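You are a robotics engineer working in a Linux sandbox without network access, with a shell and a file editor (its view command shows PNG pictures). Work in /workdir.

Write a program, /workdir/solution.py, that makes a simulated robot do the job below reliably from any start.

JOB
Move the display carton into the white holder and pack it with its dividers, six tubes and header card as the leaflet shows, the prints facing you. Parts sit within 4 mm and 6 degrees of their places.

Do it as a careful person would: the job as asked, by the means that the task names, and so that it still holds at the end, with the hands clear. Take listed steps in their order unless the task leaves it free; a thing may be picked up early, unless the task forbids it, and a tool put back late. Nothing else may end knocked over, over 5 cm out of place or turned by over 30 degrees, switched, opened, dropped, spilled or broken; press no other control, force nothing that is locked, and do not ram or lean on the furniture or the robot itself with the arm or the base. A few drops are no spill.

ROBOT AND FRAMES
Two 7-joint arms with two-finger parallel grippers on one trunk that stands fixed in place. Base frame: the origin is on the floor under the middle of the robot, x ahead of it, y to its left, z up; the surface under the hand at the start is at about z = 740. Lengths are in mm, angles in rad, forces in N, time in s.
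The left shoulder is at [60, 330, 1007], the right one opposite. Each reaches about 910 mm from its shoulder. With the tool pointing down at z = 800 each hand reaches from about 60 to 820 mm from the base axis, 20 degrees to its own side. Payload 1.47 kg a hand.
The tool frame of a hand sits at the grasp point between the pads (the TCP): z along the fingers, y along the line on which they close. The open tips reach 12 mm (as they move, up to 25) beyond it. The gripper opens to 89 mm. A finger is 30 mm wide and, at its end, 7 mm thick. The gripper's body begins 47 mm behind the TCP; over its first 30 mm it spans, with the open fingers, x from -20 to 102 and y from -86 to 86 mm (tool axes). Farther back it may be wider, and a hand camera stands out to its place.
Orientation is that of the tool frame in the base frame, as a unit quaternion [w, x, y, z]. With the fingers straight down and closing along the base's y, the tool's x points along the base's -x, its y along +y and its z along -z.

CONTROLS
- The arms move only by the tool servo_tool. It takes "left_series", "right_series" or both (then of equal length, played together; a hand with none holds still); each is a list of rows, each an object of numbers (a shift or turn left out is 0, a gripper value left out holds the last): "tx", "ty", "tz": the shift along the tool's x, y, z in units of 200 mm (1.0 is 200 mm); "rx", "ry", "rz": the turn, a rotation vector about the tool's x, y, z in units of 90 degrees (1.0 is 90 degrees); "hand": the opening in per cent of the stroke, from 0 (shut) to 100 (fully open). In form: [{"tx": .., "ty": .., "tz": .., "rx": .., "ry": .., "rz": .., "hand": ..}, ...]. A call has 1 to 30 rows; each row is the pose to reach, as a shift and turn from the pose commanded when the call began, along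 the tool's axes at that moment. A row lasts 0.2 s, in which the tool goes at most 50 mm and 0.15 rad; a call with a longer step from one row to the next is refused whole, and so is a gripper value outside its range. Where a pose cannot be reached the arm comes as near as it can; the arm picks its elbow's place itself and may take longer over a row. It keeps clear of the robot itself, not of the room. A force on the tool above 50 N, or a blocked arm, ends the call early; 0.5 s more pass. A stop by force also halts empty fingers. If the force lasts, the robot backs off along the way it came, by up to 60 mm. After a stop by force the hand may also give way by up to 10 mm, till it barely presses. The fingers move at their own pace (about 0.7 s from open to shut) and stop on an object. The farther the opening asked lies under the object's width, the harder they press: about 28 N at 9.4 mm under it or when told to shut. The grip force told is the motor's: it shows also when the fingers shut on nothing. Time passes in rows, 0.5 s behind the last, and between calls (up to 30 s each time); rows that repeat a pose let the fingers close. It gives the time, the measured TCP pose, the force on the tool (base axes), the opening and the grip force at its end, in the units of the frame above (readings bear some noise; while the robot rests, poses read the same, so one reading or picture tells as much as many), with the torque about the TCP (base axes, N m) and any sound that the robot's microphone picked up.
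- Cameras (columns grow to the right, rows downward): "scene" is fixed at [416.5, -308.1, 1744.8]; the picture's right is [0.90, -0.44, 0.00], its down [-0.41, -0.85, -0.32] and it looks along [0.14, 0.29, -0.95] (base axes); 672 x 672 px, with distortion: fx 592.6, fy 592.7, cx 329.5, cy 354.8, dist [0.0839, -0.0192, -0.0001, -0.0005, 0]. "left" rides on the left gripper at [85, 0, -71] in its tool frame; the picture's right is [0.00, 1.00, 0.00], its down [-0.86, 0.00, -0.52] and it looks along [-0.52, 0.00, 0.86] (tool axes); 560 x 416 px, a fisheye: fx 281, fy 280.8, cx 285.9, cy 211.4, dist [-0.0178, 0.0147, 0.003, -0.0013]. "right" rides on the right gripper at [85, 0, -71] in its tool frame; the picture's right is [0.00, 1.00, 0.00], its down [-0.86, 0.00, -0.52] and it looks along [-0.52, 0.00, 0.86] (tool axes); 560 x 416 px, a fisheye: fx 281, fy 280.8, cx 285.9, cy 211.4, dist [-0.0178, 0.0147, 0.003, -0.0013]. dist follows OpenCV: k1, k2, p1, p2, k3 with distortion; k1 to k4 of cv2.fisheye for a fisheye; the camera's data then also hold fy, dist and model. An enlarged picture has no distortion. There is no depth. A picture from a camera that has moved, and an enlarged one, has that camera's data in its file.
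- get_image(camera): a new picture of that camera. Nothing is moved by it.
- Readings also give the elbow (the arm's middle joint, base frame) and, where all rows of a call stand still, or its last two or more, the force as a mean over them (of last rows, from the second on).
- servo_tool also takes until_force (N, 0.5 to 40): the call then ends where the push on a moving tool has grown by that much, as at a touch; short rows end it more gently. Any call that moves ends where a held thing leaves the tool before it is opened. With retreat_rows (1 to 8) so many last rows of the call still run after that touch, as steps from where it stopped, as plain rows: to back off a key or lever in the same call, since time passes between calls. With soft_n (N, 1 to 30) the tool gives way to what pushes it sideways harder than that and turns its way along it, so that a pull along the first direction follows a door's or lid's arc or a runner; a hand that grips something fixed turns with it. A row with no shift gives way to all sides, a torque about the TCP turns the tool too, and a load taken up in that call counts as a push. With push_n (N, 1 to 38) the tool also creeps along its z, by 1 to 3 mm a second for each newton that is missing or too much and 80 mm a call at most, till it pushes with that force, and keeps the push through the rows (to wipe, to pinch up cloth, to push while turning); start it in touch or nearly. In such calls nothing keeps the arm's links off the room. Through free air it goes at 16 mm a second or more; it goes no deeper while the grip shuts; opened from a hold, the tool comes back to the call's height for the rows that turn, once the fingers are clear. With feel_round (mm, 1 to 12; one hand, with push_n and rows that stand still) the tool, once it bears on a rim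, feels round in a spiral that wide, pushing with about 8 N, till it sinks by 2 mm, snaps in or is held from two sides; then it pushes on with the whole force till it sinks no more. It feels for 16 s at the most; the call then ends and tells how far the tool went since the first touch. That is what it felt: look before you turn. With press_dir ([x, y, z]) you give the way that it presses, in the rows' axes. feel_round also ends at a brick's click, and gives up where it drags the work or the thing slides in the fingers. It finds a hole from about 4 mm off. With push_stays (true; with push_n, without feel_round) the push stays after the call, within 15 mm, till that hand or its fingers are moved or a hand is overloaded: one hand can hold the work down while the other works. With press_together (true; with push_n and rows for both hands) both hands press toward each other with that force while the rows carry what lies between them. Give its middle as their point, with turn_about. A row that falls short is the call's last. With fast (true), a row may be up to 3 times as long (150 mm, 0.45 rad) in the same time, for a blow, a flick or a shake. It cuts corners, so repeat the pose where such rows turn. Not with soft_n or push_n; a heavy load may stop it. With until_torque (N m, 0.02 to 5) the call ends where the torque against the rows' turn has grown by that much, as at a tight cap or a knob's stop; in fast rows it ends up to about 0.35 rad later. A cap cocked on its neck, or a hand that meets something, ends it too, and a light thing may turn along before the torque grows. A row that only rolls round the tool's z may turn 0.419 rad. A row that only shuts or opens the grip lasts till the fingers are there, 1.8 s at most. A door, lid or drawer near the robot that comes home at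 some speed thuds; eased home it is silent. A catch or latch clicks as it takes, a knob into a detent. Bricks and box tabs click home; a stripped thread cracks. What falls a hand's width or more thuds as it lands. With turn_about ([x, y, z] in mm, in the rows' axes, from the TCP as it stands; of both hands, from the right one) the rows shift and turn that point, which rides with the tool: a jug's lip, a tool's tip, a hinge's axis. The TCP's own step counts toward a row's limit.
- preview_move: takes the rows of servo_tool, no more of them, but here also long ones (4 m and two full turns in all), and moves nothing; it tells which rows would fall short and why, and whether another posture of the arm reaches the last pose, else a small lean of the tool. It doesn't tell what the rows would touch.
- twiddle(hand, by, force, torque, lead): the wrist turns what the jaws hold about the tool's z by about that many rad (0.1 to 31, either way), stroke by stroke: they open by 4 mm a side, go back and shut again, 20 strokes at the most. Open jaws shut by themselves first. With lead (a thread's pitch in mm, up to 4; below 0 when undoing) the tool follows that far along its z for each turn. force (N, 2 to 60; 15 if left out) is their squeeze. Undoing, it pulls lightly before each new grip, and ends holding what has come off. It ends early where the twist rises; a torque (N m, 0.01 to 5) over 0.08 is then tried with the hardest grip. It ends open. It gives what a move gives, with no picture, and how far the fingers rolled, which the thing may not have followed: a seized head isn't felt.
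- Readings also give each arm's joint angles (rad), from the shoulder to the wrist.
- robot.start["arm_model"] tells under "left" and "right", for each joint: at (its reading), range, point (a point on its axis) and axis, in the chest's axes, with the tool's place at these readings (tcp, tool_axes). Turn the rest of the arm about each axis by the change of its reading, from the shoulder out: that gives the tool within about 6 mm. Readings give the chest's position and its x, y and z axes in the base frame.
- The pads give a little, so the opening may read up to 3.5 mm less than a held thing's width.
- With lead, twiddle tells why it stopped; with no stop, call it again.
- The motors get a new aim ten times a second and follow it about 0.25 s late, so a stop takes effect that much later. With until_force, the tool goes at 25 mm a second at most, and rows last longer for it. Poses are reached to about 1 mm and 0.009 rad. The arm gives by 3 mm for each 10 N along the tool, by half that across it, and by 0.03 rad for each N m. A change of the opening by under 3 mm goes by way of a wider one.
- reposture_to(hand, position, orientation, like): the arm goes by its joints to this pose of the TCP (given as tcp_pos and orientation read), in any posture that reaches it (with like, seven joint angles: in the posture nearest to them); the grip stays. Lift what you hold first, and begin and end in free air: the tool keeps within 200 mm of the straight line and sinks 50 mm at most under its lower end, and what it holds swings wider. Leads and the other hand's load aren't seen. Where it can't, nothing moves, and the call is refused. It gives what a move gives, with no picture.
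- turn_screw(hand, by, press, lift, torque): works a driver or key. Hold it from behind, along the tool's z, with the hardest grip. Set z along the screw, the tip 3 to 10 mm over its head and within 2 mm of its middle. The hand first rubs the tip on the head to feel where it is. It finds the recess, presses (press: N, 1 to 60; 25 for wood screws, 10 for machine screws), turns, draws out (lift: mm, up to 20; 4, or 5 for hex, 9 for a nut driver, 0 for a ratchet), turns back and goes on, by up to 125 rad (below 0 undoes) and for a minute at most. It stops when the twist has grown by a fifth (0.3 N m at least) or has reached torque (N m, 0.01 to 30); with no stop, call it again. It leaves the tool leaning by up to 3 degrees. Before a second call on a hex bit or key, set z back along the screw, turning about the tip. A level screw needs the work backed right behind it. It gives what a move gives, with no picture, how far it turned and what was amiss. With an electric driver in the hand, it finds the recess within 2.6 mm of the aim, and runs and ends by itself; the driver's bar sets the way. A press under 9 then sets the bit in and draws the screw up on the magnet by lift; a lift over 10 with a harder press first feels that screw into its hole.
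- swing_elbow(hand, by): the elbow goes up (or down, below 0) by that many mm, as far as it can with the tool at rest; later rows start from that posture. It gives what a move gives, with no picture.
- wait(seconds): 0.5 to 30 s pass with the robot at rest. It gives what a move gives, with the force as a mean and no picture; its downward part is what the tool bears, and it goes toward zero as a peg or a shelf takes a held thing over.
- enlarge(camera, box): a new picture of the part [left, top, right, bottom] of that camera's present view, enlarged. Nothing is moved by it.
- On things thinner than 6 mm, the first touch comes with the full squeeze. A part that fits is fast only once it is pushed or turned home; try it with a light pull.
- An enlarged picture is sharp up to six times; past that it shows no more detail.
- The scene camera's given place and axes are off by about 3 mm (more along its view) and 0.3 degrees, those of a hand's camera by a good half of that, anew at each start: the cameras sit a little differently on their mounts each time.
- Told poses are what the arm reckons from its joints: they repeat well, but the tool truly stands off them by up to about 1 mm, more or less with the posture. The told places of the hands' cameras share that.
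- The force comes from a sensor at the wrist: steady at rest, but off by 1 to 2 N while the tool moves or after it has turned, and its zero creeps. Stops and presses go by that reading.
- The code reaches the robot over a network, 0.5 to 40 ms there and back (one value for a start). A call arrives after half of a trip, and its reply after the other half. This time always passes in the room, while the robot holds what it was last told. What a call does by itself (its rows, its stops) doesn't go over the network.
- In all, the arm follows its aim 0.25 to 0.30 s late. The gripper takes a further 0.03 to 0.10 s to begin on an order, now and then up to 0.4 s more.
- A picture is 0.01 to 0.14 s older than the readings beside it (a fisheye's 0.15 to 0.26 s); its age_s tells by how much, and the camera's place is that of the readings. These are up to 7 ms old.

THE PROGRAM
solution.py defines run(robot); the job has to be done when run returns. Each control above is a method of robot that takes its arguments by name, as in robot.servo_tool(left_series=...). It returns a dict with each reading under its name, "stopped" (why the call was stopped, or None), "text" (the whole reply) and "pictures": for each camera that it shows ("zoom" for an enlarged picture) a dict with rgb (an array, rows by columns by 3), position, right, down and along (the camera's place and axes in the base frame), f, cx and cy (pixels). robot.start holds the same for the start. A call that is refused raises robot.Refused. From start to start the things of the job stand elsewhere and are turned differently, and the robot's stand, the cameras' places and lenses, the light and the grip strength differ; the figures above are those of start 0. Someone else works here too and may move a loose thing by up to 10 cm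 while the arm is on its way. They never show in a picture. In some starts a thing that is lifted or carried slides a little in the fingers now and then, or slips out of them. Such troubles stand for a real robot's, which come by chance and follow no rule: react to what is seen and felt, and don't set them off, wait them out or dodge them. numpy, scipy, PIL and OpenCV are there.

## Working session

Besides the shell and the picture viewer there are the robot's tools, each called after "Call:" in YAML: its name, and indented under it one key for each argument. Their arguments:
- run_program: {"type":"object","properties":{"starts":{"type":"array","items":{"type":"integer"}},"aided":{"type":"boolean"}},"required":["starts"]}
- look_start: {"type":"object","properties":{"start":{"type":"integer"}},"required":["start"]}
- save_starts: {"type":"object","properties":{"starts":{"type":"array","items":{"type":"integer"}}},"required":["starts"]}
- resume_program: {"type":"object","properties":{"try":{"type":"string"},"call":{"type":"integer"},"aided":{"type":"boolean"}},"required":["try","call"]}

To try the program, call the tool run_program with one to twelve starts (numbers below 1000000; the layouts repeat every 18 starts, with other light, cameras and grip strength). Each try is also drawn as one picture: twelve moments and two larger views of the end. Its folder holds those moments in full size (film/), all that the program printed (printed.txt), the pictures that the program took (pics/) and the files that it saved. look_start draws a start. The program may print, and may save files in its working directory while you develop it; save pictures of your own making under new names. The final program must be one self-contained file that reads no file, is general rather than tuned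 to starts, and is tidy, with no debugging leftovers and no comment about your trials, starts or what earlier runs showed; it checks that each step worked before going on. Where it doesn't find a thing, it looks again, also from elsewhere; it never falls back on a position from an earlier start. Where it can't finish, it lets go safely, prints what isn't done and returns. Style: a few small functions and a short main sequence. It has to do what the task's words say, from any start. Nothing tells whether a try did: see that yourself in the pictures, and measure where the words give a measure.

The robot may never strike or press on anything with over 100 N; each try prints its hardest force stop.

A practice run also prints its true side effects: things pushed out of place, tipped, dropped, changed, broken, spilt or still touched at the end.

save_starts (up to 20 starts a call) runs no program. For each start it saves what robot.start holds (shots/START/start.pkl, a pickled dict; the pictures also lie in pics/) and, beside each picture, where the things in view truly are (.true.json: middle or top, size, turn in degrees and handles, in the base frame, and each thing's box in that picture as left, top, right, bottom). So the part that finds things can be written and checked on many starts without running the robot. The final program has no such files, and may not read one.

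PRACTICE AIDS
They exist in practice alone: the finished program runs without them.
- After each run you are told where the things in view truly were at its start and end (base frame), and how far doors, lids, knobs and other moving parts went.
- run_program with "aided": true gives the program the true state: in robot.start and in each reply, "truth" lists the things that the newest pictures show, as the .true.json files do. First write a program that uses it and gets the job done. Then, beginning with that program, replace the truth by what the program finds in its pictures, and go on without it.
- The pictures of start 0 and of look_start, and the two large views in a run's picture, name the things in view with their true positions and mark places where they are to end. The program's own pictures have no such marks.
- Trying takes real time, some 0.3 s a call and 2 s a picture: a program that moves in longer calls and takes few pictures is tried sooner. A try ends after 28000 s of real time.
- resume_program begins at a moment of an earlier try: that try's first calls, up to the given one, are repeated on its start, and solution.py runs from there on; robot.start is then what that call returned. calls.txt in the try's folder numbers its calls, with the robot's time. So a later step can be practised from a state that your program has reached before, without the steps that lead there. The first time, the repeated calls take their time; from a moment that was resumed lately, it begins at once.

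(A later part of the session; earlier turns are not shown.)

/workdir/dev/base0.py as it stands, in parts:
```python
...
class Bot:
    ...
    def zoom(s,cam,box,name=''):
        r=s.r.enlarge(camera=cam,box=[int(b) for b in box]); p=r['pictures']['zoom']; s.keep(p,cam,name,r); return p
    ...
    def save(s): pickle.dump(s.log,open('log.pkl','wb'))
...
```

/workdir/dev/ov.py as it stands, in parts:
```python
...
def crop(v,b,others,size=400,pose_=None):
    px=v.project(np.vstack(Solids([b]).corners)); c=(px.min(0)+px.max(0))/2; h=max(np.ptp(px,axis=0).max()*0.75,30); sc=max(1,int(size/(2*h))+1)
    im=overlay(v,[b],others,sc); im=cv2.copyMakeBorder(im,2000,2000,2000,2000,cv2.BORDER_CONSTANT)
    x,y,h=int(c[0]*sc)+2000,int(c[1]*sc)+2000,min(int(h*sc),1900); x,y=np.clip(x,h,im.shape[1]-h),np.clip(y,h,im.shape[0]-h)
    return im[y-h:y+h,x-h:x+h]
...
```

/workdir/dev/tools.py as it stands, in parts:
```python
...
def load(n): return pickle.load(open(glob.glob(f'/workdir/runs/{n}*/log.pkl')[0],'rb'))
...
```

Call:
run_program:
  starts: [408,413,414,415,416,417,418,419,420,421,422,423]

```text
start 408: the program ran to its end; ended at 833 s after 469 calls; force stops 0; side effects: none; picture: runs/028_start408/film.png
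truly, at the start (base frame, mm): display carton middle [444.0, 168.0, 773.0], turned -148.0 degrees; long divider middle [700.0, 120.0, 770.0], turned -90.0 degrees; short divider middle [648.0, 166.0, 770.0], turned -90.0 degrees; short divider middle [648.0, 74.0, 770.0], turned -90.0 degrees; display tube middle [655.0, -141.0, 805.0], turned 4.0 degrees; display tube middle [746.0, -378.0, 799.0], turned -97.0 degrees; display tube middle [590.0, -112.0, 805.0], turned 141.0 degrees; display tube middle [600.0, -217.0, 805.0], turned -47.0 degrees; display tube middle [489.0, -447.0, 799.0], turned -20.0 degrees; display tube middle [472.0, -326.0, 799.0], turned -117.0 degrees; header card middle [753.0, 120.0, 831.0], turned -90.0 degrees
truly, at the end (base frame, mm): display carton middle [608.0, -150.0, 779.0], turned -90.0 degrees; long divider middle [606.0, -150.0, 773.0], turned 90.0 degrees; short divider middle [606.0, -174.0, 773.0], turned 0.0 degrees; short divider middle [606.0, -126.0, 773.0], turned 180.0 degrees; display tube middle [627.0, -101.0, 808.0], turned 90.0 degrees; display tube middle [586.0, -101.0, 808.0], turned 90.0 degrees; display tube middle [627.0, -150.0, 808.0], turned -90.0 degrees; display tube middle [586.0, -150.0, 808.0], turned -90.0 degrees; display tube middle [626.0, -200.0, 808.0], turned 90.0 degrees; display tube middle [586.0, -199.0, 808.0], turned -90.0 degrees; header card middle [650.0, -149.0, 834.0], turned -90.0 degrees
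pink tube: stopped (right hand): the held thing left the tool; the commanded pose is now the measured one
The display is packed.

start 413: the program ran to its end; ended at 692 s after 402 calls; force stops 0; side effects: none; picture: runs/028_start413/film.png
truly, at the start (base frame, mm): display carton middle [464.0, 119.0, 773.0], turned -92.0 degrees; long divider middle [700.0, 170.0, 770.0], turned -90.0 degrees; short divider middle [648.0, 216.0, 770.0], turned -90.0 degrees; short divider middle [648.0, 124.0, 770.0], turned -90.0 degrees; display tube middle [530.0, -439.0, 799.0], turned -35.0 degrees; display tube middle [784.0, -228.0, 799.0], turned -138.0 degrees; display tube middle [601.0, -54.0, 805.0], turned 57.0 degrees; display tube middle [761.0, -149.0, 799.0], turned -91.0 degrees; display tube middle [415.0, -349.0, 799.0], turned 177.0 degrees; display tube middle [662.0, -200.0, 805.0], turned 43.0 degrees; header card middle [753.0, 170.0, 831.0], turned -90.0 degrees
truly, at the end (base frame, mm): display carton middle [606.0, -100.0, 779.0], turned -90.0 degrees; long divider middle [605.0, -100.0, 773.0], turned -90.0 degrees; short divider middle [605.0, -125.0, 773.0], turned 0.0 degrees; short divider middle [605.0, -75.0, 773.0], turned 0.0 degrees; display tube middle [625.0, -50.0, 808.0], turned 90.0 degrees; display tube middle [585.0, -51.0, 808.0], turned -90.0 degrees; display tube middle [625.0, -100.0, 808.0], turned 90.0 degrees; display tube middle [585.0, -100.0, 808.0], turned -90.0 degrees; display tube middle [625.0, -149.0, 808.0], turned -90.0 degrees; display tube middle [584.0, -149.0, 808.0], turned 90.0 degrees; header card middle [648.0, -100.0, 834.0], turned -90.0 degrees
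The display is packed.

start 414: the program ran to its end; ended at 943 s after 520 calls; force stops 0; side effects: none; picture: runs/028_start414/film.png
truly, at the start (base frame, mm): display carton middle [458.0, 72.0, 773.0], turned -53.0 degrees; long divider middle [700.0, 120.0, 770.0], turned -90.0 degrees; short divider middle [648.0, 166.0, 770.0], turned -90.0 degrees; short divider middle [648.0, 74.0, 770.0], turned -90.0 degrees; display tube middle [544.0, -122.0, 805.0], turned 43.0 degrees; display tube middle [472.0, -298.0, 799.0], turned 12.0 degrees; display tube middle [704.0, -107.0, 799.0], turned 40.0 degrees; display tube middle [741.0, -241.0, 799.0], turned -49.0 degrees; display tube middle [444.0, -76.0, 799.0], turned 179.0 degrees; display tube middle [561.0, -318.0, 767.0], turned 1.0 degrees; header card middle [753.0, 120.0, 831.0], turned -90.0 degrees
truly, at the end (base frame, mm): display carton middle [606.0, -150.0, 779.0], turned -90.0 degrees; long divider middle [605.0, -150.0, 773.0], turned -90.0 degrees; short divider middle [605.0, -175.0, 773.0], turned 0.0 degrees; short divider middle [604.0, -125.0, 773.0], turned -179.0 degrees; display tube middle [584.0, -102.0, 808.0], turned 91.0 degrees; display tube middle [624.0, -101.0, 808.0], turned 90.0 degrees; display tube middle [625.0, -151.0, 808.0], turned 91.0 degrees; display tube middle [584.0, -150.0, 808.0], turned 90.0 degrees; display tube middle [625.0, -198.0, 808.0], turned -90.0 degrees; display tube middle [584.0, -199.0, 808.0], turned -90.0 degrees; header card middle [649.0, -149.0, 834.0], turned -90.0 degrees
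green tube: stopped in row 10 (right hand): the held thing left the tool; the commanded pose is now the measured one
header card: stopped (left hand): the held thing left the tool; the commanded pose is now the measured one
The display is packed.

start 415: the program ran to its end; ended at 764 s after 438 calls; force stops 0; side effects: none; picture: runs/028_start415/film.png
truly, at the start (base frame, mm): display carton middle [467.0, 220.0, 773.0], turned 148.0 degrees; long divider middle [700.0, 170.0, 770.0], turned -90.0 degrees; short divider middle [648.0, 216.0, 770.0], turned -90.0 degrees; short divider middle [648.0, 124.0, 770.0], turned -90.0 degrees; display tube middle [530.0, -376.0, 799.0], turned -143.0 degrees; display tube middle [641.0, -92.0, 805.0], turned 85.0 degrees; display tube middle [397.0, -98.0, 799.0], turned 12.0 degrees; display tube middle [708.0, -165.0, 750.0], turned 4.0 degrees; display tube middle [774.0, -281.0, 799.0], turned 82.0 degrees; display tube middle [412.0, -379.0, 799.0], turned 35.0 degrees; header card middle [753.0, 170.0, 831.0], turned -90.0 degrees
truly, at the end (base frame, mm): display carton middle [607.0, -100.0, 779.0], turned -90.0 degrees; long divider middle [605.0, -100.0, 773.0], turned -90.0 degrees; short divider middle [605.0, -125.0, 773.0], turned 0.0 degrees; short divider middle [605.0, -76.0, 773.0], turned 0.0 degrees; display tube middle [626.0, -50.0, 808.0], turned -90.0 degrees; display tube middle [585.0, -51.0, 808.0], turned 90.0 degrees; display tube middle [626.0, -100.0, 808.0], turned 90.0 degrees; display tube middle [585.0, -100.0, 808.0], turned 90.0 degrees; display tube middle [585.0, -149.0, 808.0], turned 90.0 degrees; display tube middle [627.0, -149.0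, 808.0], turned 90.0 degrees; header card middle [651.0, -100.0, 834.0], turned -90.0 degrees
carton: the fingers missed the carton
The display is packed.

start 416: the program ran to its end; ended at 676 s after 378 calls; force stops 0; side effects: none; picture: runs/028_start416/film.png
truly, at the start (base frame, mm): display carton middle [455.0, 196.0, 773.0], turned -163.0 degrees; long divider middle [700.0, 120.0, 770.0], turned -90.0 degrees; short divider middle [648.0, 166.0, 770.0], turned -90.0 degrees; short divider middle [648.0, 74.0, 770.0], turned -90.0 degrees; display tube middle [480.0, -122.0, 799.0], turned 68.0 degrees; display tube middle [529.0, -450.0, 799.0], turned -151.0 degrees; display tube middle [477.0, -239.0, 799.0], turned -146.0 degrees; display tube middle [730.0, -234.0, 799.0], turned -161.0 degrees; display tube middle [580.0, -260.0, 805.0], turned 3.0 degrees; display tube middle [740.0, -86.0, 799.0], turned 49.0 degrees; header card middle [753.0, 120.0, 831.0], turned -90.0 degrees
truly, at the end (base frame, mm): display carton middle [608.0, -150.0, 779.0], turned -90.0 degrees; long divider middle [606.0, -150.0, 773.0], turned -90.0 degrees; short divider middle [606.0, -175.0, 773.0], turned 0.0 degrees; short divider middle [606.0, -125.0, 773.0], turned -180.0 degrees; display tube middle [627.0, -101.0, 808.0], turned 90.0 degrees; display tube middle [586.0, -101.0, 808.0], turned -90.0 degrees; display tube middle [626.0, -151.0, 808.0], turned -90.0 degrees; display tube middle [586.0, -151.0, 808.0], turned -90.0 degrees; display tube middle [626.0, -200.0, 808.0], turned 90.0 degrees; display tube middle [586.0, -200.0, 808.0], turned 90.0 degrees; header card middle [651.0, -149.0, 834.0], turned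 -90.0 degrees
The display is packed.

start 417: the program ran to its end; ended at 613 s after 346 calls; force stops 0; side effects: none; picture: runs/028_start417/film.png
truly, at the start (base frame, mm): display carton middle [456.0, 107.0, 773.0], turned 53.0 degrees; long divider middle [700.0, 170.0, 770.0], turned -90.0 degrees; short divider middle [648.0, 216.0, 770.0], turned -90.0 degrees; short divider middle [648.0, 124.0, 770.0], turned -90.0 degrees; display tube middle [339.0, -211.0, 799.0], turned -67.0 degrees; display tube middle [452.0, -181.0, 799.0], turned 93.0 degrees; display tube middle [515.0, -269.0, 799.0], turned 164.0 degrees; display tube middle [482.0, -335.0, 799.0], turned -26.0 degrees; display tube middle [505.0, -429.0, 799.0], turned 22.0 degrees; display tube middle [728.0, -181.0, 799.0], turned 148.0 degrees; header card middle [753.0, 170.0, 831.0], turned -90.0 degrees
truly, at the end (base frame, mm): display carton middle [607.0, -99.0, 779.0], turned -90.0 degrees; long divider middle [605.0, -100.0, 773.0], turned -90.0 degrees; short divider middle [604.0, -124.0, 773.0], turned 0.0 degrees; short divider middle [605.0, -76.0, 773.0], turned 0.0 degrees; display tube middle [585.0, -50.0, 808.0], turned -90.0 degrees; display tube middle [626.0, -51.0, 808.0], turned 89.0 degrees; display tube middle [626.0, -100.0, 808.0], turned -91.0 degrees; display tube middle [585.0, -100.0, 808.0], turned 90.0 degrees; display tube middle [626.0, -150.0, 808.0], turned 90.0 degrees; display tube middle [584.0, -149.0, 808.0], turned -90.0 degrees; header card middle [650.0, -100.0, 834.0], turned -90.0 degrees
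The display is packed.

start 418: the program ran to its end; ended at 697 s after 404 calls; force stops 0; side effects: none; picture: runs/028_start418/film.png
truly, at the start (base frame, mm): display carton middle [479.0, 197.0, 773.0], turned 91.0 degrees; long divider middle [700.0, 220.0, 770.0], turned -90.0 degrees; short divider middle [648.0, 266.0, 770.0], turned -90.0 degrees; short divider middle [648.0, 174.0, 770.0], turned -90.0 degrees; display tube middle [734.0, -466.0, 799.0], turned 158.0 degrees; display tube middle [473.0, -394.0, 799.0], turned -132.0 degrees; display tube middle [477.0, -135.0, 799.0], turned 153.0 degrees; display tube middle [762.0, -393.0, 799.0], turned 100.0 degrees; display tube middle [790.0, -216.0, 799.0], turned 26.0 degrees; display tube middle [615.0, -211.0, 764.0], turned 41.0 degrees; header card middle [753.0, 220.0, 831.0], turned -90.0 degrees
truly, at the end (base frame, mm): display carton middle [608.0, -50.0, 779.0], turned -90.0 degrees; long divider middle [605.0, -50.0, 773.0], turned -90.0 degrees; short divider middle [605.0, -74.0, 773.0], turned 0.0 degrees; short divider middle [606.0, -26.0, 773.0], turned 0.0 degrees; display tube middle [586.0, -2.0, 808.0], turned -90.0 degrees; display tube middle [627.0, 0.0, 808.0], turned -90.0 degrees; display tube middle [626.0, -50.0, 808.0], turned -91.0 degrees; display tube middle [585.0, -50.0, 808.0], turned -90.0 degrees; display tube middle [626.0, -99.0, 808.0], turned 90.0 degrees; display tube middle [585.0, -98.0, 808.0], turned 90.0 degrees; header card middle [651.0, -50.0, 834.0], turned -90.0 degrees
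cream tube: stopped (right hand): the held thing left the tool; the commanded pose is now the measured one
The display is packed.

start 419: the program ran to its end; ended at 643 s after 373 calls; force stops 0; side effects: none; picture: runs/028_start419/film.png
truly, at the start (base frame, mm): display carton middle [355.0, 184.0, 773.0], turned 65.0 degrees; long divider middle [700.0, 320.0, 770.0], turned -90.0 degrees; short divider middle [648.0, 366.0, 770.0], turned -90.0 degrees; short divider middle [648.0, 274.0, 770.0], turned -90.0 degrees; display tube middle [454.0, -36.0, 799.0], turned -23.0 degrees; display tube middle [668.0, -333.0, 805.0], turned 25.0 degrees; display tube middle [674.0, 76.0, 805.0], turned 95.0 degrees; display tube middle [470.0, -145.0, 799.0], turned 34.0 degrees; display tube middle [470.0, 46.0, 799.0], turned -60.0 degrees; display tube middle [726.0, -54.0, 799.0], turned 180.0 degrees; header card middle [753.0, 320.0, 831.0], turned -90.0 degrees
truly, at the end (base frame, mm): display carton middle [608.0, 50.0, 779.0], turned -90.0 degrees; long divider middle [606.0, 50.0, 773.0], turned -90.0 degrees; short divider middle [606.0, 26.0, 773.0], turned -180.0 degrees; short divider middle [606.0, 74.0, 773.0], turned 0.0 degrees; display tube middle [627.0, 99.0, 808.0], turned -90.0 degrees; display tube middle [586.0, 99.0, 808.0], turned 90.0 degrees; display tube middle [626.0, 50.0, 808.0], turned -90.0 degrees; display tube middle [586.0, 50.0, 808.0], turned 90.0 degrees; display tube middle [626.0, 1.0, 808.0], turned -90.0 degrees; display tube middle [585.0, 1.0, 808.0], turned -90.0 degrees; header card middle [650.0, 50.0, 834.0], turned -90.0 degrees
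The display is packed.

start 420: the program ran to its end; ended at 865 s after 503 calls; force stops 0; side effects: none; picture: runs/028_start420/film.png
truly, at the start (base frame, mm): display carton middle [444.0, 307.0, 773.0], turned 152.0 degrees; long divider middle [700.0, 270.0, 770.0], turned -90.0 degrees; short divider middle [648.0, 316.0, 770.0], turned -90.0 degrees; short divider middle [648.0, 224.0, 770.0], turned -90.0 degrees; display tube middle [443.0, 9.0, 799.0], turned -140.0 degrees; display tube middle [485.0, -293.0, 799.0], turned -111.0 degrees; display tube middle [539.0, 33.0, 805.0], turned -178.0 degrees; display tube middle [755.0, -247.0, 799.0], turned -126.0 degrees; display tube middle [744.0, -63.0, 749.0], turned -94.0 degrees; display tube middle [459.0, -71.0, 799.0], turned 59.0 degrees; header card middle [753.0, 270.0, 831.0], turned -90.0 degrees; leaflet middle [901.0, -35.0, 873.0], turned -88.0 degrees
truly, at the end (base frame, mm): display carton middle [607.0, 0.0, 779.0], turned -90.0 degrees; long divider middle [605.0, 0.0, 773.0], turned -90.0 degrees; short divider middle [605.0, 24.0, 773.0], turned 0.0 degrees; short divider middle [606.0, -25.0, 773.0], turned 0.0 degrees; display tube middle [626.0, 50.0, 808.0], turned 90.0 degrees; display tube middle [586.0, 49.0, 808.0], turned -90.0 degrees; display tube middle [626.0, 0.0, 808.0], turned 90.0 degrees; display tube middle [585.0, -1.0, 808.0], turned -90.0 degrees; display tube middle [585.0, -49.0, 808.0], turned 90.0 degrees; display tube middle [626.0, -49.0, 808.0], turned 90.0 degrees; header card middle [650.0, 0.0, 834.0], turned -90.0 degrees
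short divider: stopped (left hand): the held thing left the tool; the commanded pose is now the measured one
short divider: stopped in row 7 (left hand): the held thing left the tool; the commanded pose is now the measured one
The display is packed.

start 421: the program ran to its end; ended at 819 s after 460 calls; force stops 0; side effects: none; picture: runs/028_start421/film.png
truly, at the start (base frame, mm): display carton middle [486.0, 142.0, 773.0], turned 153.0 degrees; long divider middle [700.0, 220.0, 770.0], turned -90.0 degrees; short divider middle [648.0, 266.0, 770.0], turned -90.0 degrees; short divider middle [648.0, 174.0, 770.0], turned -90.0 degrees; display tube middle [774.0, -109.0, 749.0], turned -87.0 degrees; display tube middle [485.0, -91.0, 799.0], turned -3.0 degrees; display tube middle [767.0, -364.0, 749.0], turned 91.0 degrees; display tube middle [484.0, -326.0, 749.0], turned 77.0 degrees; display tube middle [571.0, -84.0, 805.0], turned -4.0 degrees; display tube middle [467.0, -382.0, 799.0], turned -30.0 degrees; header card middle [753.0, 220.0, 831.0], turned -90.0 degrees
truly, at the end (base frame, mm): display carton middle [607.0, -51.0, 779.0], turned -90.0 degrees; long divider middle [606.0, -51.0, 773.0], turned -90.0 degrees; short divider middle [606.0, -75.0, 773.0], turned 0.0 degrees; short divider middle [605.0, -26.0, 773.0], turned 0.0 degrees; display tube middle [585.0, -2.0, 808.0], turned 90.0 degrees; display tube middle [626.0, -1.0, 808.0], turned 90.0 degrees; display tube middle [626.0, -51.0, 808.0], turned 90.0 degrees; display tube middle [585.0, -51.0, 808.0], turned -90.0 degrees; display tube middle [586.0, -99.0, 808.0], turned 90.0 degrees; display tube middle [626.0, -100.0, 808.0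], turned 90.0 degrees; header card middle [650.0, -50.0, 834.0], turned -90.0 degrees
The display is packed.

start 422: the program ran to its end; ended at 711 s after 406 calls; force stops 0; side effects: none; picture: runs/028_start422/film.png
truly, at the start (base frame, mm): display carton middle [463.0, 79.0, 773.0], turned 52.0 degrees; long divider middle [700.0, 120.0, 770.0], turned -90.0 degrees; short divider middle [648.0, 166.0, 770.0], turned -90.0 degrees; short divider middle [648.0, 74.0, 770.0], turned -90.0 degrees; display tube middle [404.0, -158.0, 799.0], turned -173.0 degrees; display tube middle [528.0, -410.0, 799.0], turned 127.0 degrees; display tube middle [588.0, -83.0, 805.0], turned 118.0 degrees; display tube middle [641.0, -583.0, 799.0], turned -179.0 degrees; display tube middle [608.0, -216.0, 805.0], turned -148.0 degrees; display tube middle [733.0, -190.0, 799.0], turned 122.0 degrees; header card middle [753.0, 120.0, 831.0], turned -90.0 degrees
truly, at the end (base frame, mm): display carton middle [607.0, -149.0, 779.0], turned -90.0 degrees; long divider middle [605.0, -150.0, 773.0], turned -90.0 degrees; short divider middle [604.0, -174.0, 773.0], turned 0.0 degrees; short divider middle [605.0, -125.0, 773.0], turned -180.0 degrees; display tube middle [625.0, -100.0, 808.0], turned -90.0 degrees; display tube middle [585.0, -101.0, 808.0], turned -90.0 degrees; display tube middle [625.0, -150.0, 808.0], turned 90.0 degrees; display tube middle [585.0, -149.0, 808.0], turned -90.0 degrees; display tube middle [626.0, -199.0, 808.0], turned -90.0 degrees; display tube middle [585.0, -199.0, 808.0], turned -90.0 degrees; header card middle [648.0, -149.0, 834.0], turned -90.0 degrees
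The display is packed.

start 423: the program ran to its end; ended at 968 s after 558 calls; force stops 0; side effects: none; picture: runs/028_start423/film.png
truly, at the start (base frame, mm): display carton middle [365.0, 105.0, 773.0], turned 29.0 degrees; long divider middle [700.0, 270.0, 770.0], turned -90.0 degrees; short divider middle [648.0, 316.0, 770.0], turned -90.0 degrees; short divider middle [648.0, 224.0, 770.0], turned -90.0 degrees; display tube middle [760.0, -37.0, 799.0], turned 178.0 degrees; display tube middle [424.0, -175.0, 799.0], turned 19.0 degrees; display tube middle [745.0, -116.0, 799.0], turned 167.0 degrees; display tube middle [475.0, -334.0, 799.0], turned 77.0 degrees; display tube middle [724.0, -381.0, 799.0], turned 32.0 degrees; display tube middle [443.0, -88.0, 799.0], turned 70.0 degrees; header card middle [753.0, 270.0, 831.0], turned -90.0 degrees
truly, at the end (base frame, mm): display carton middle [606.0, 0.0, 779.0], turned -90.0 degrees; long divider middle [604.0, 0.0, 773.0], turned -90.0 degrees; short divider middle [604.0, 24.0, 773.0], turned 180.0 degrees; short divider middle [604.0, -25.0, 773.0], turned 0.0 degrees; display tube middle [584.0, 49.0, 808.0], turned 90.0 degrees; display tube middle [625.0, 49.0, 808.0], turned 90.0 degrees; display tube middle [584.0, 0.0, 808.0], turned -90.0 degrees; display tube middle [625.0, 0.0, 808.0], turned 89.0 degrees; display tube middle [583.0, -49.0, 808.0], turned 89.0 degrees; display tube middle [625.0, -49.0, 808.0], turned 90.0 degrees; header card middle [647.0, 0.0, 834.0], turned -90.0 degrees
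short divider: stopped in row 8 (left hand): the held thing left the tool; the commanded pose is now the measured one
short divider: stopped (left hand): the held thing left the tool; the commanded pose is now the measured one
short divider: the fingers missed the short divider
cream tube: stopped (right hand): the held thing left the tool; the commanded pose is now the measured one
The display is packed.
```

```bash
cd /workdir; ls runs/028_start413/film; python3 - <<'E'
from PIL import Image, ImageDraw
import glob,json
ds=sorted(glob.glob('/workdir/runs/028_start*'))
W=470
M=Image.new('RGB',(W*4,W*3))
for i,d in enumerate(ds):
    fs=sorted(glob.glob(d+'/pics/*zoom.png'),key=lambda f:int(f.split('/')[-1].split('_')[0]))
    im=Image.open(fs[-1]).convert('RGB'); j=json.load(open(fs[-1][:-4]+'.json'))
    im=im.rotate(180).resize((W,W),Image.LANCZOS)
    ImageDraw.Draw(im).text((5,5),d[-3:],fill=(255,0,0),font_size=26)
    M.paste(im,((i%4)*W,(i//4)*W)); print(d[-3:],fs[-1].split('/')[-1],j['position'],j['right'])
M.save('/tmp/end028.png')
E
```

```text
00_0s.png
01_23s.png
02_92s.png
03_129s.png
04_172s.png
05_207s.png
06_265s.png
07_311s.png
08_392s.png
09_489s.png
10_580s.png
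11_692s.png
408 513_zoom.png [320.0, -449.6, 1149.3] [-0.7486, 0.6631, -0.0025]
413 441_zoom.png [319.4, -449.9, 1149.6] [-0.7478, 0.6641, 0.0018]
414 565_zoom.png [321.0, -450.4, 1149.7] [-0.746, 0.6659, 0.0011]
415 479_zoom.png [319.3, -449.3, 1149.6] [-0.7475, 0.6643, -0.002]
416 418_zoom.png [320.3, -449.6, 1148.9] [-0.7505, 0.6609, -0.0054]
417 384_zoom.png [319.0, -450.8, 1149.1] [-0.7476, 0.6642, -0.001]
418 444_zoom.png [319.6, -451.5, 1149.3] [-0.7472, 0.6646, 0.0029]
419 411_zoom.png [320.5, -451.3, 1149.5] [-0.7481, 0.6636, 0.0019]
420 545_zoom.png [320.1, -449.7, 1149.5] [-0.7487, 0.6629, -0.0004]
421 503_zoom.png [321.5, -450.5, 1149.0] [-0.7491, 0.6624, 0.0035]
422 447_zoom.png [320.0, -450.5, 1149.5] [-0.7489, 0.6628, 0.0004]
423 602_zoom.png [320.7, -450.5, 1149.6] [-0.7513, 0.66, -0.0033]
```

View /tmp/end028.png

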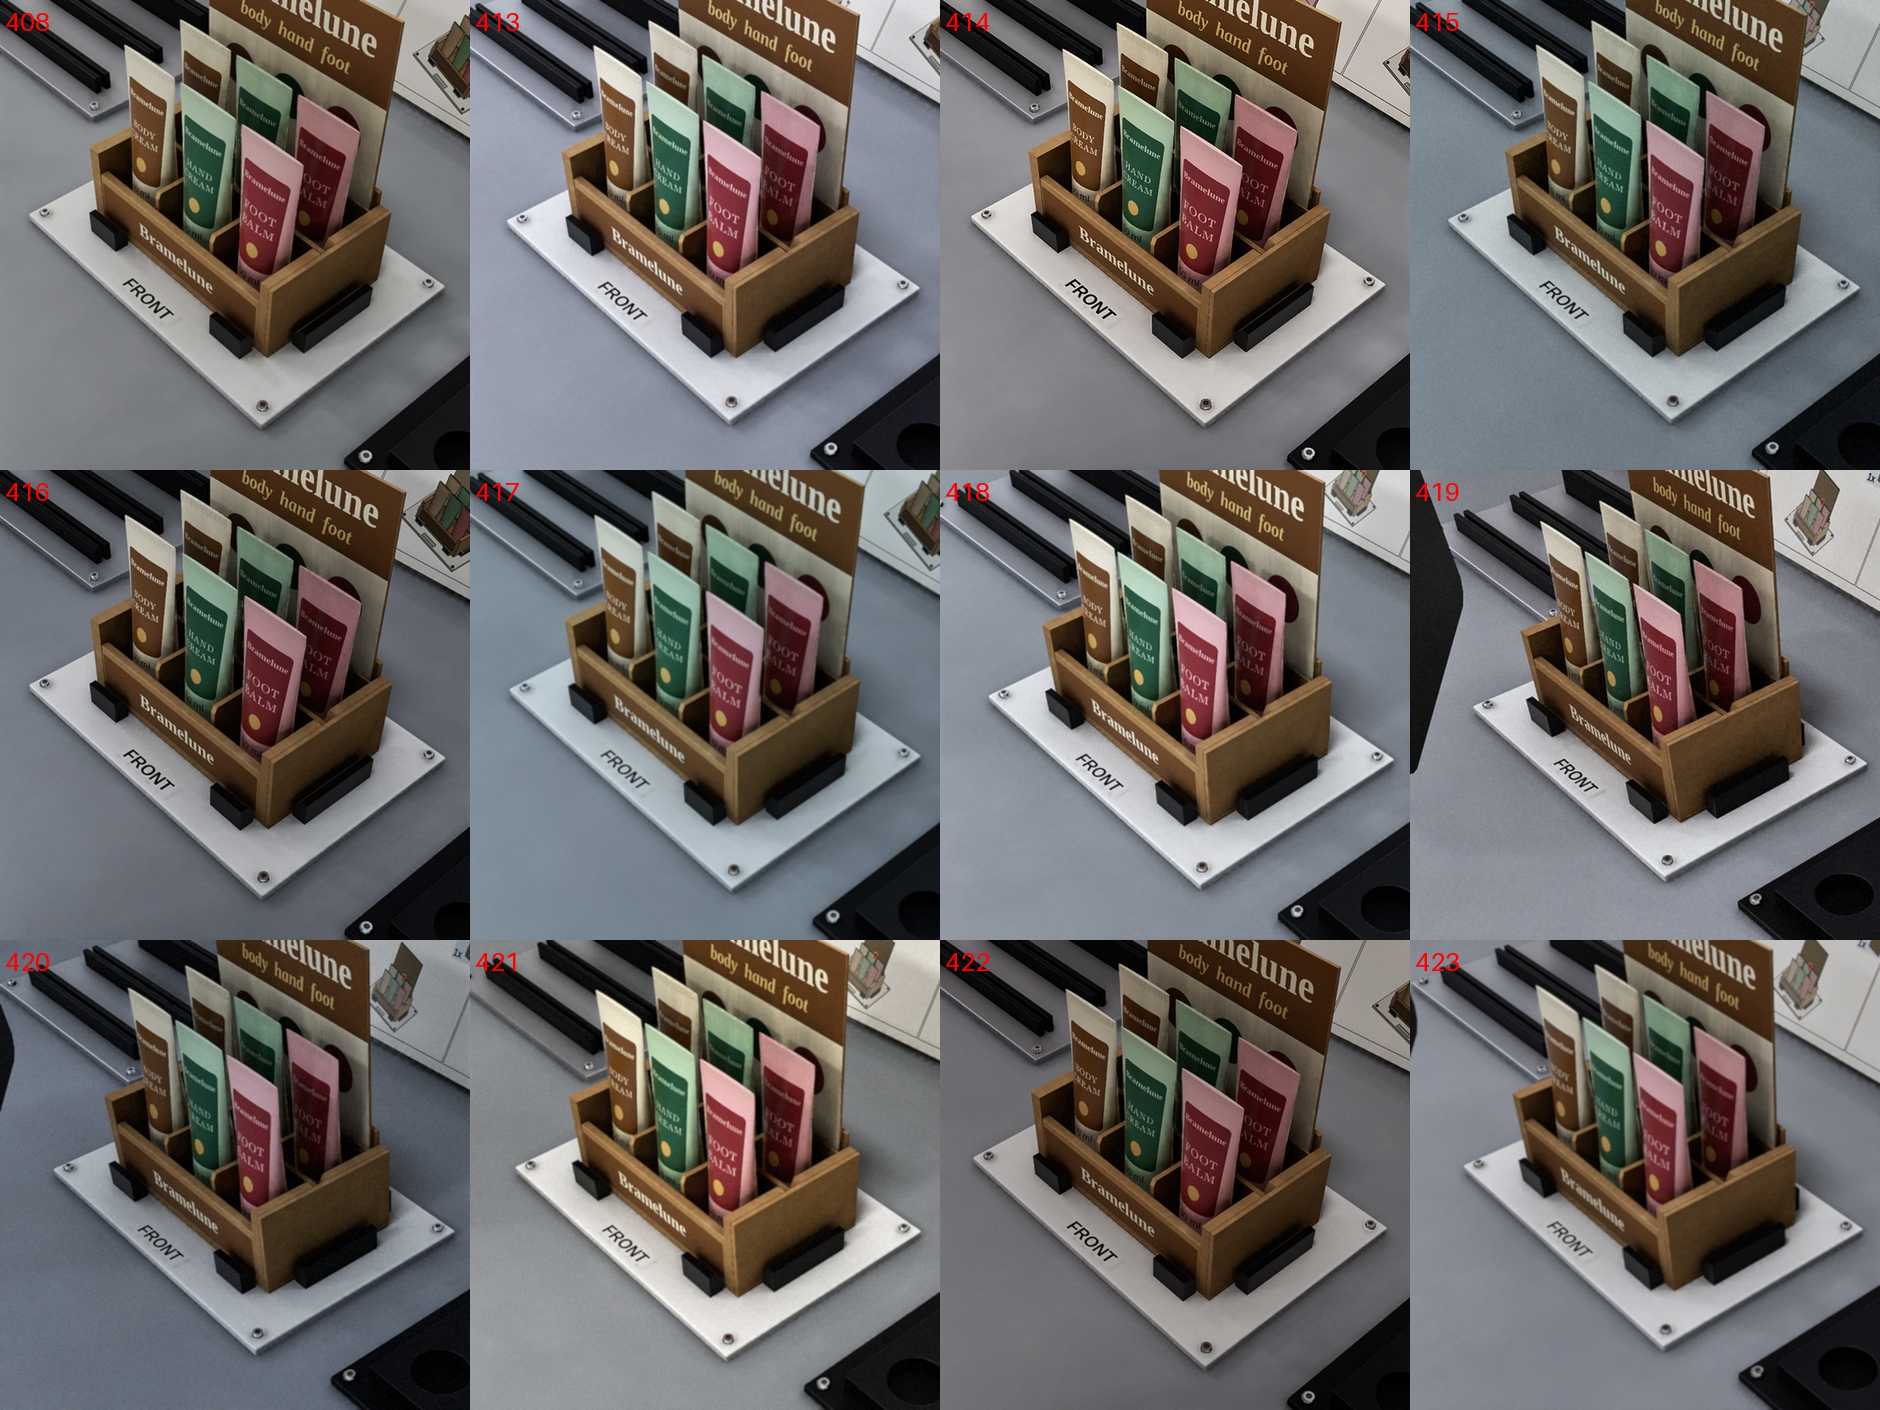

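View /workdir/runs/028_start414/film.png

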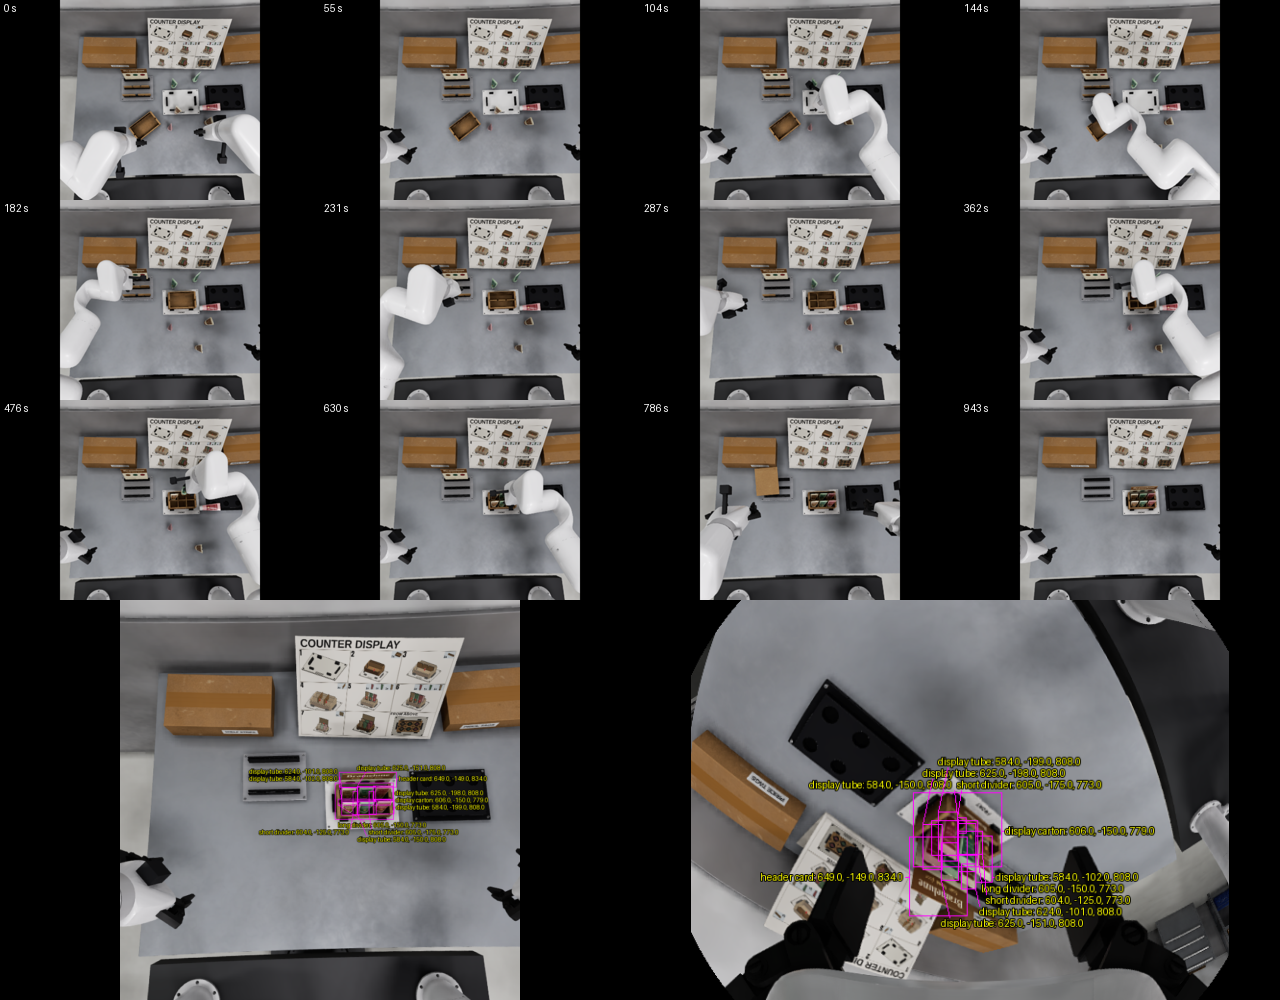

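```bash
cd /workdir; cmp solution.py runs/028_start423/solution.py && echo "same as tested"; grep -n "open(\|pickle\|truth\|imwrite\|\.save(\|print(" solution.py; cat runs/028_start*/printed.txt | grep -c "left the tool"; grep -l "left the tool" runs/028_start*/printed.txt | wc -l; cat runs/028_start*/printed.txt | grep -c "missed"; python3 - <<'E'
from PIL import Image
ims=[Image.open(f'/workdir/runs/028_start{s}/pics/000_scene.png').convert('RGB') for s in (408,)]
ims[0].crop((400,70,672,390)).resize((1088,1280),Image.LANCZOS).rotate(42,Image.BICUBIC,expand=False).save('/tmp/leaf.png')
E
```

```text
same as tested
1653:                print(f"{name}: {mishap}")
1681:        print(mishap)
1685:    print("Not done: " + ", ".join(undone) if undone else "The display is packed.")
9
5
2
```

View /tmp/leaf.png

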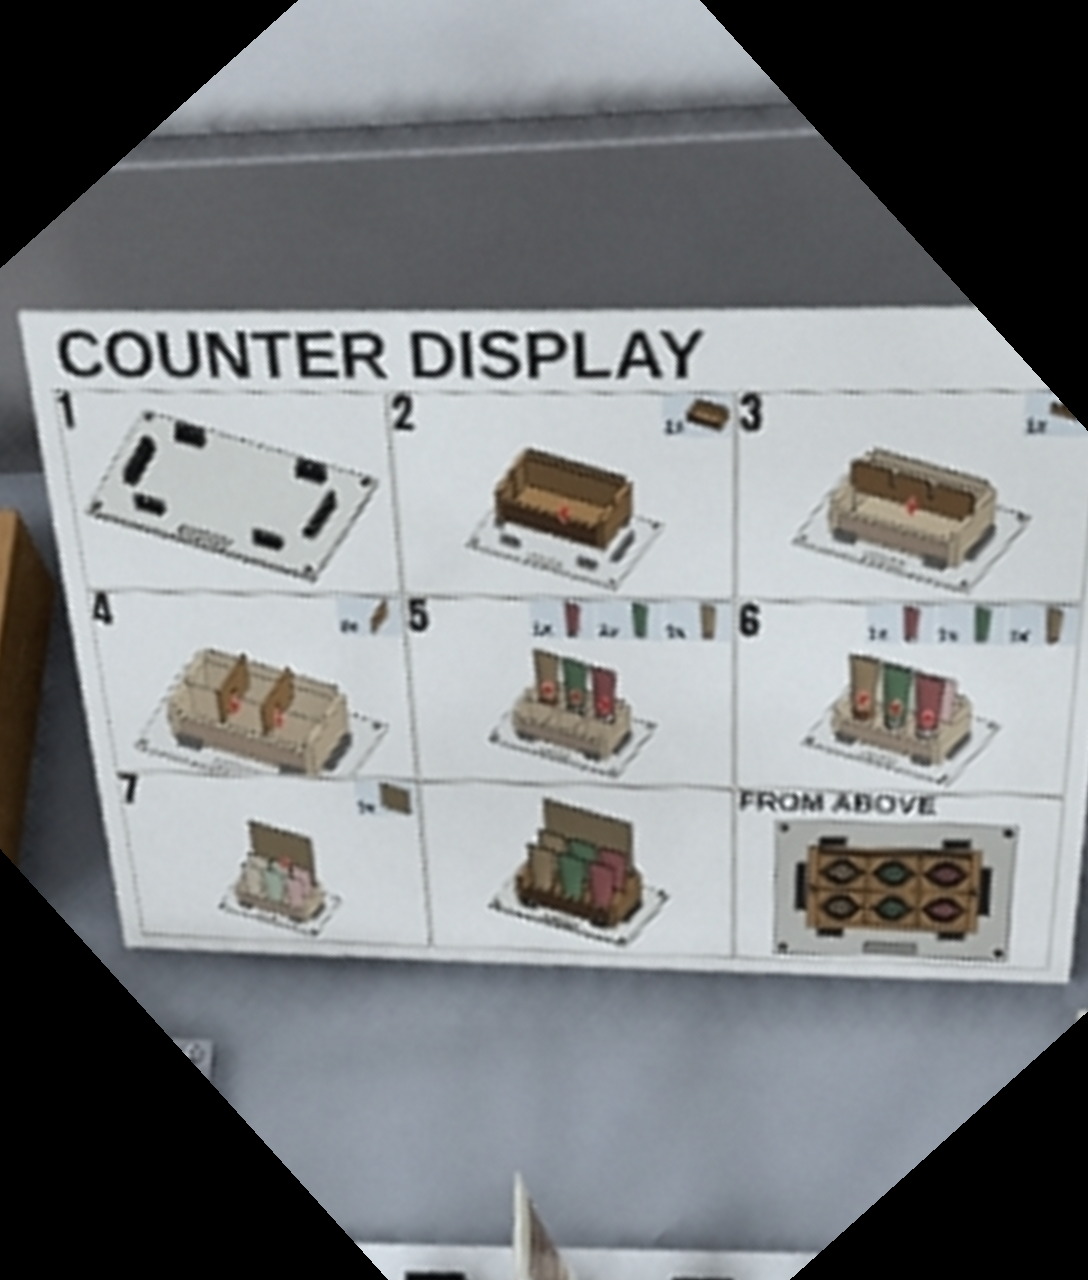

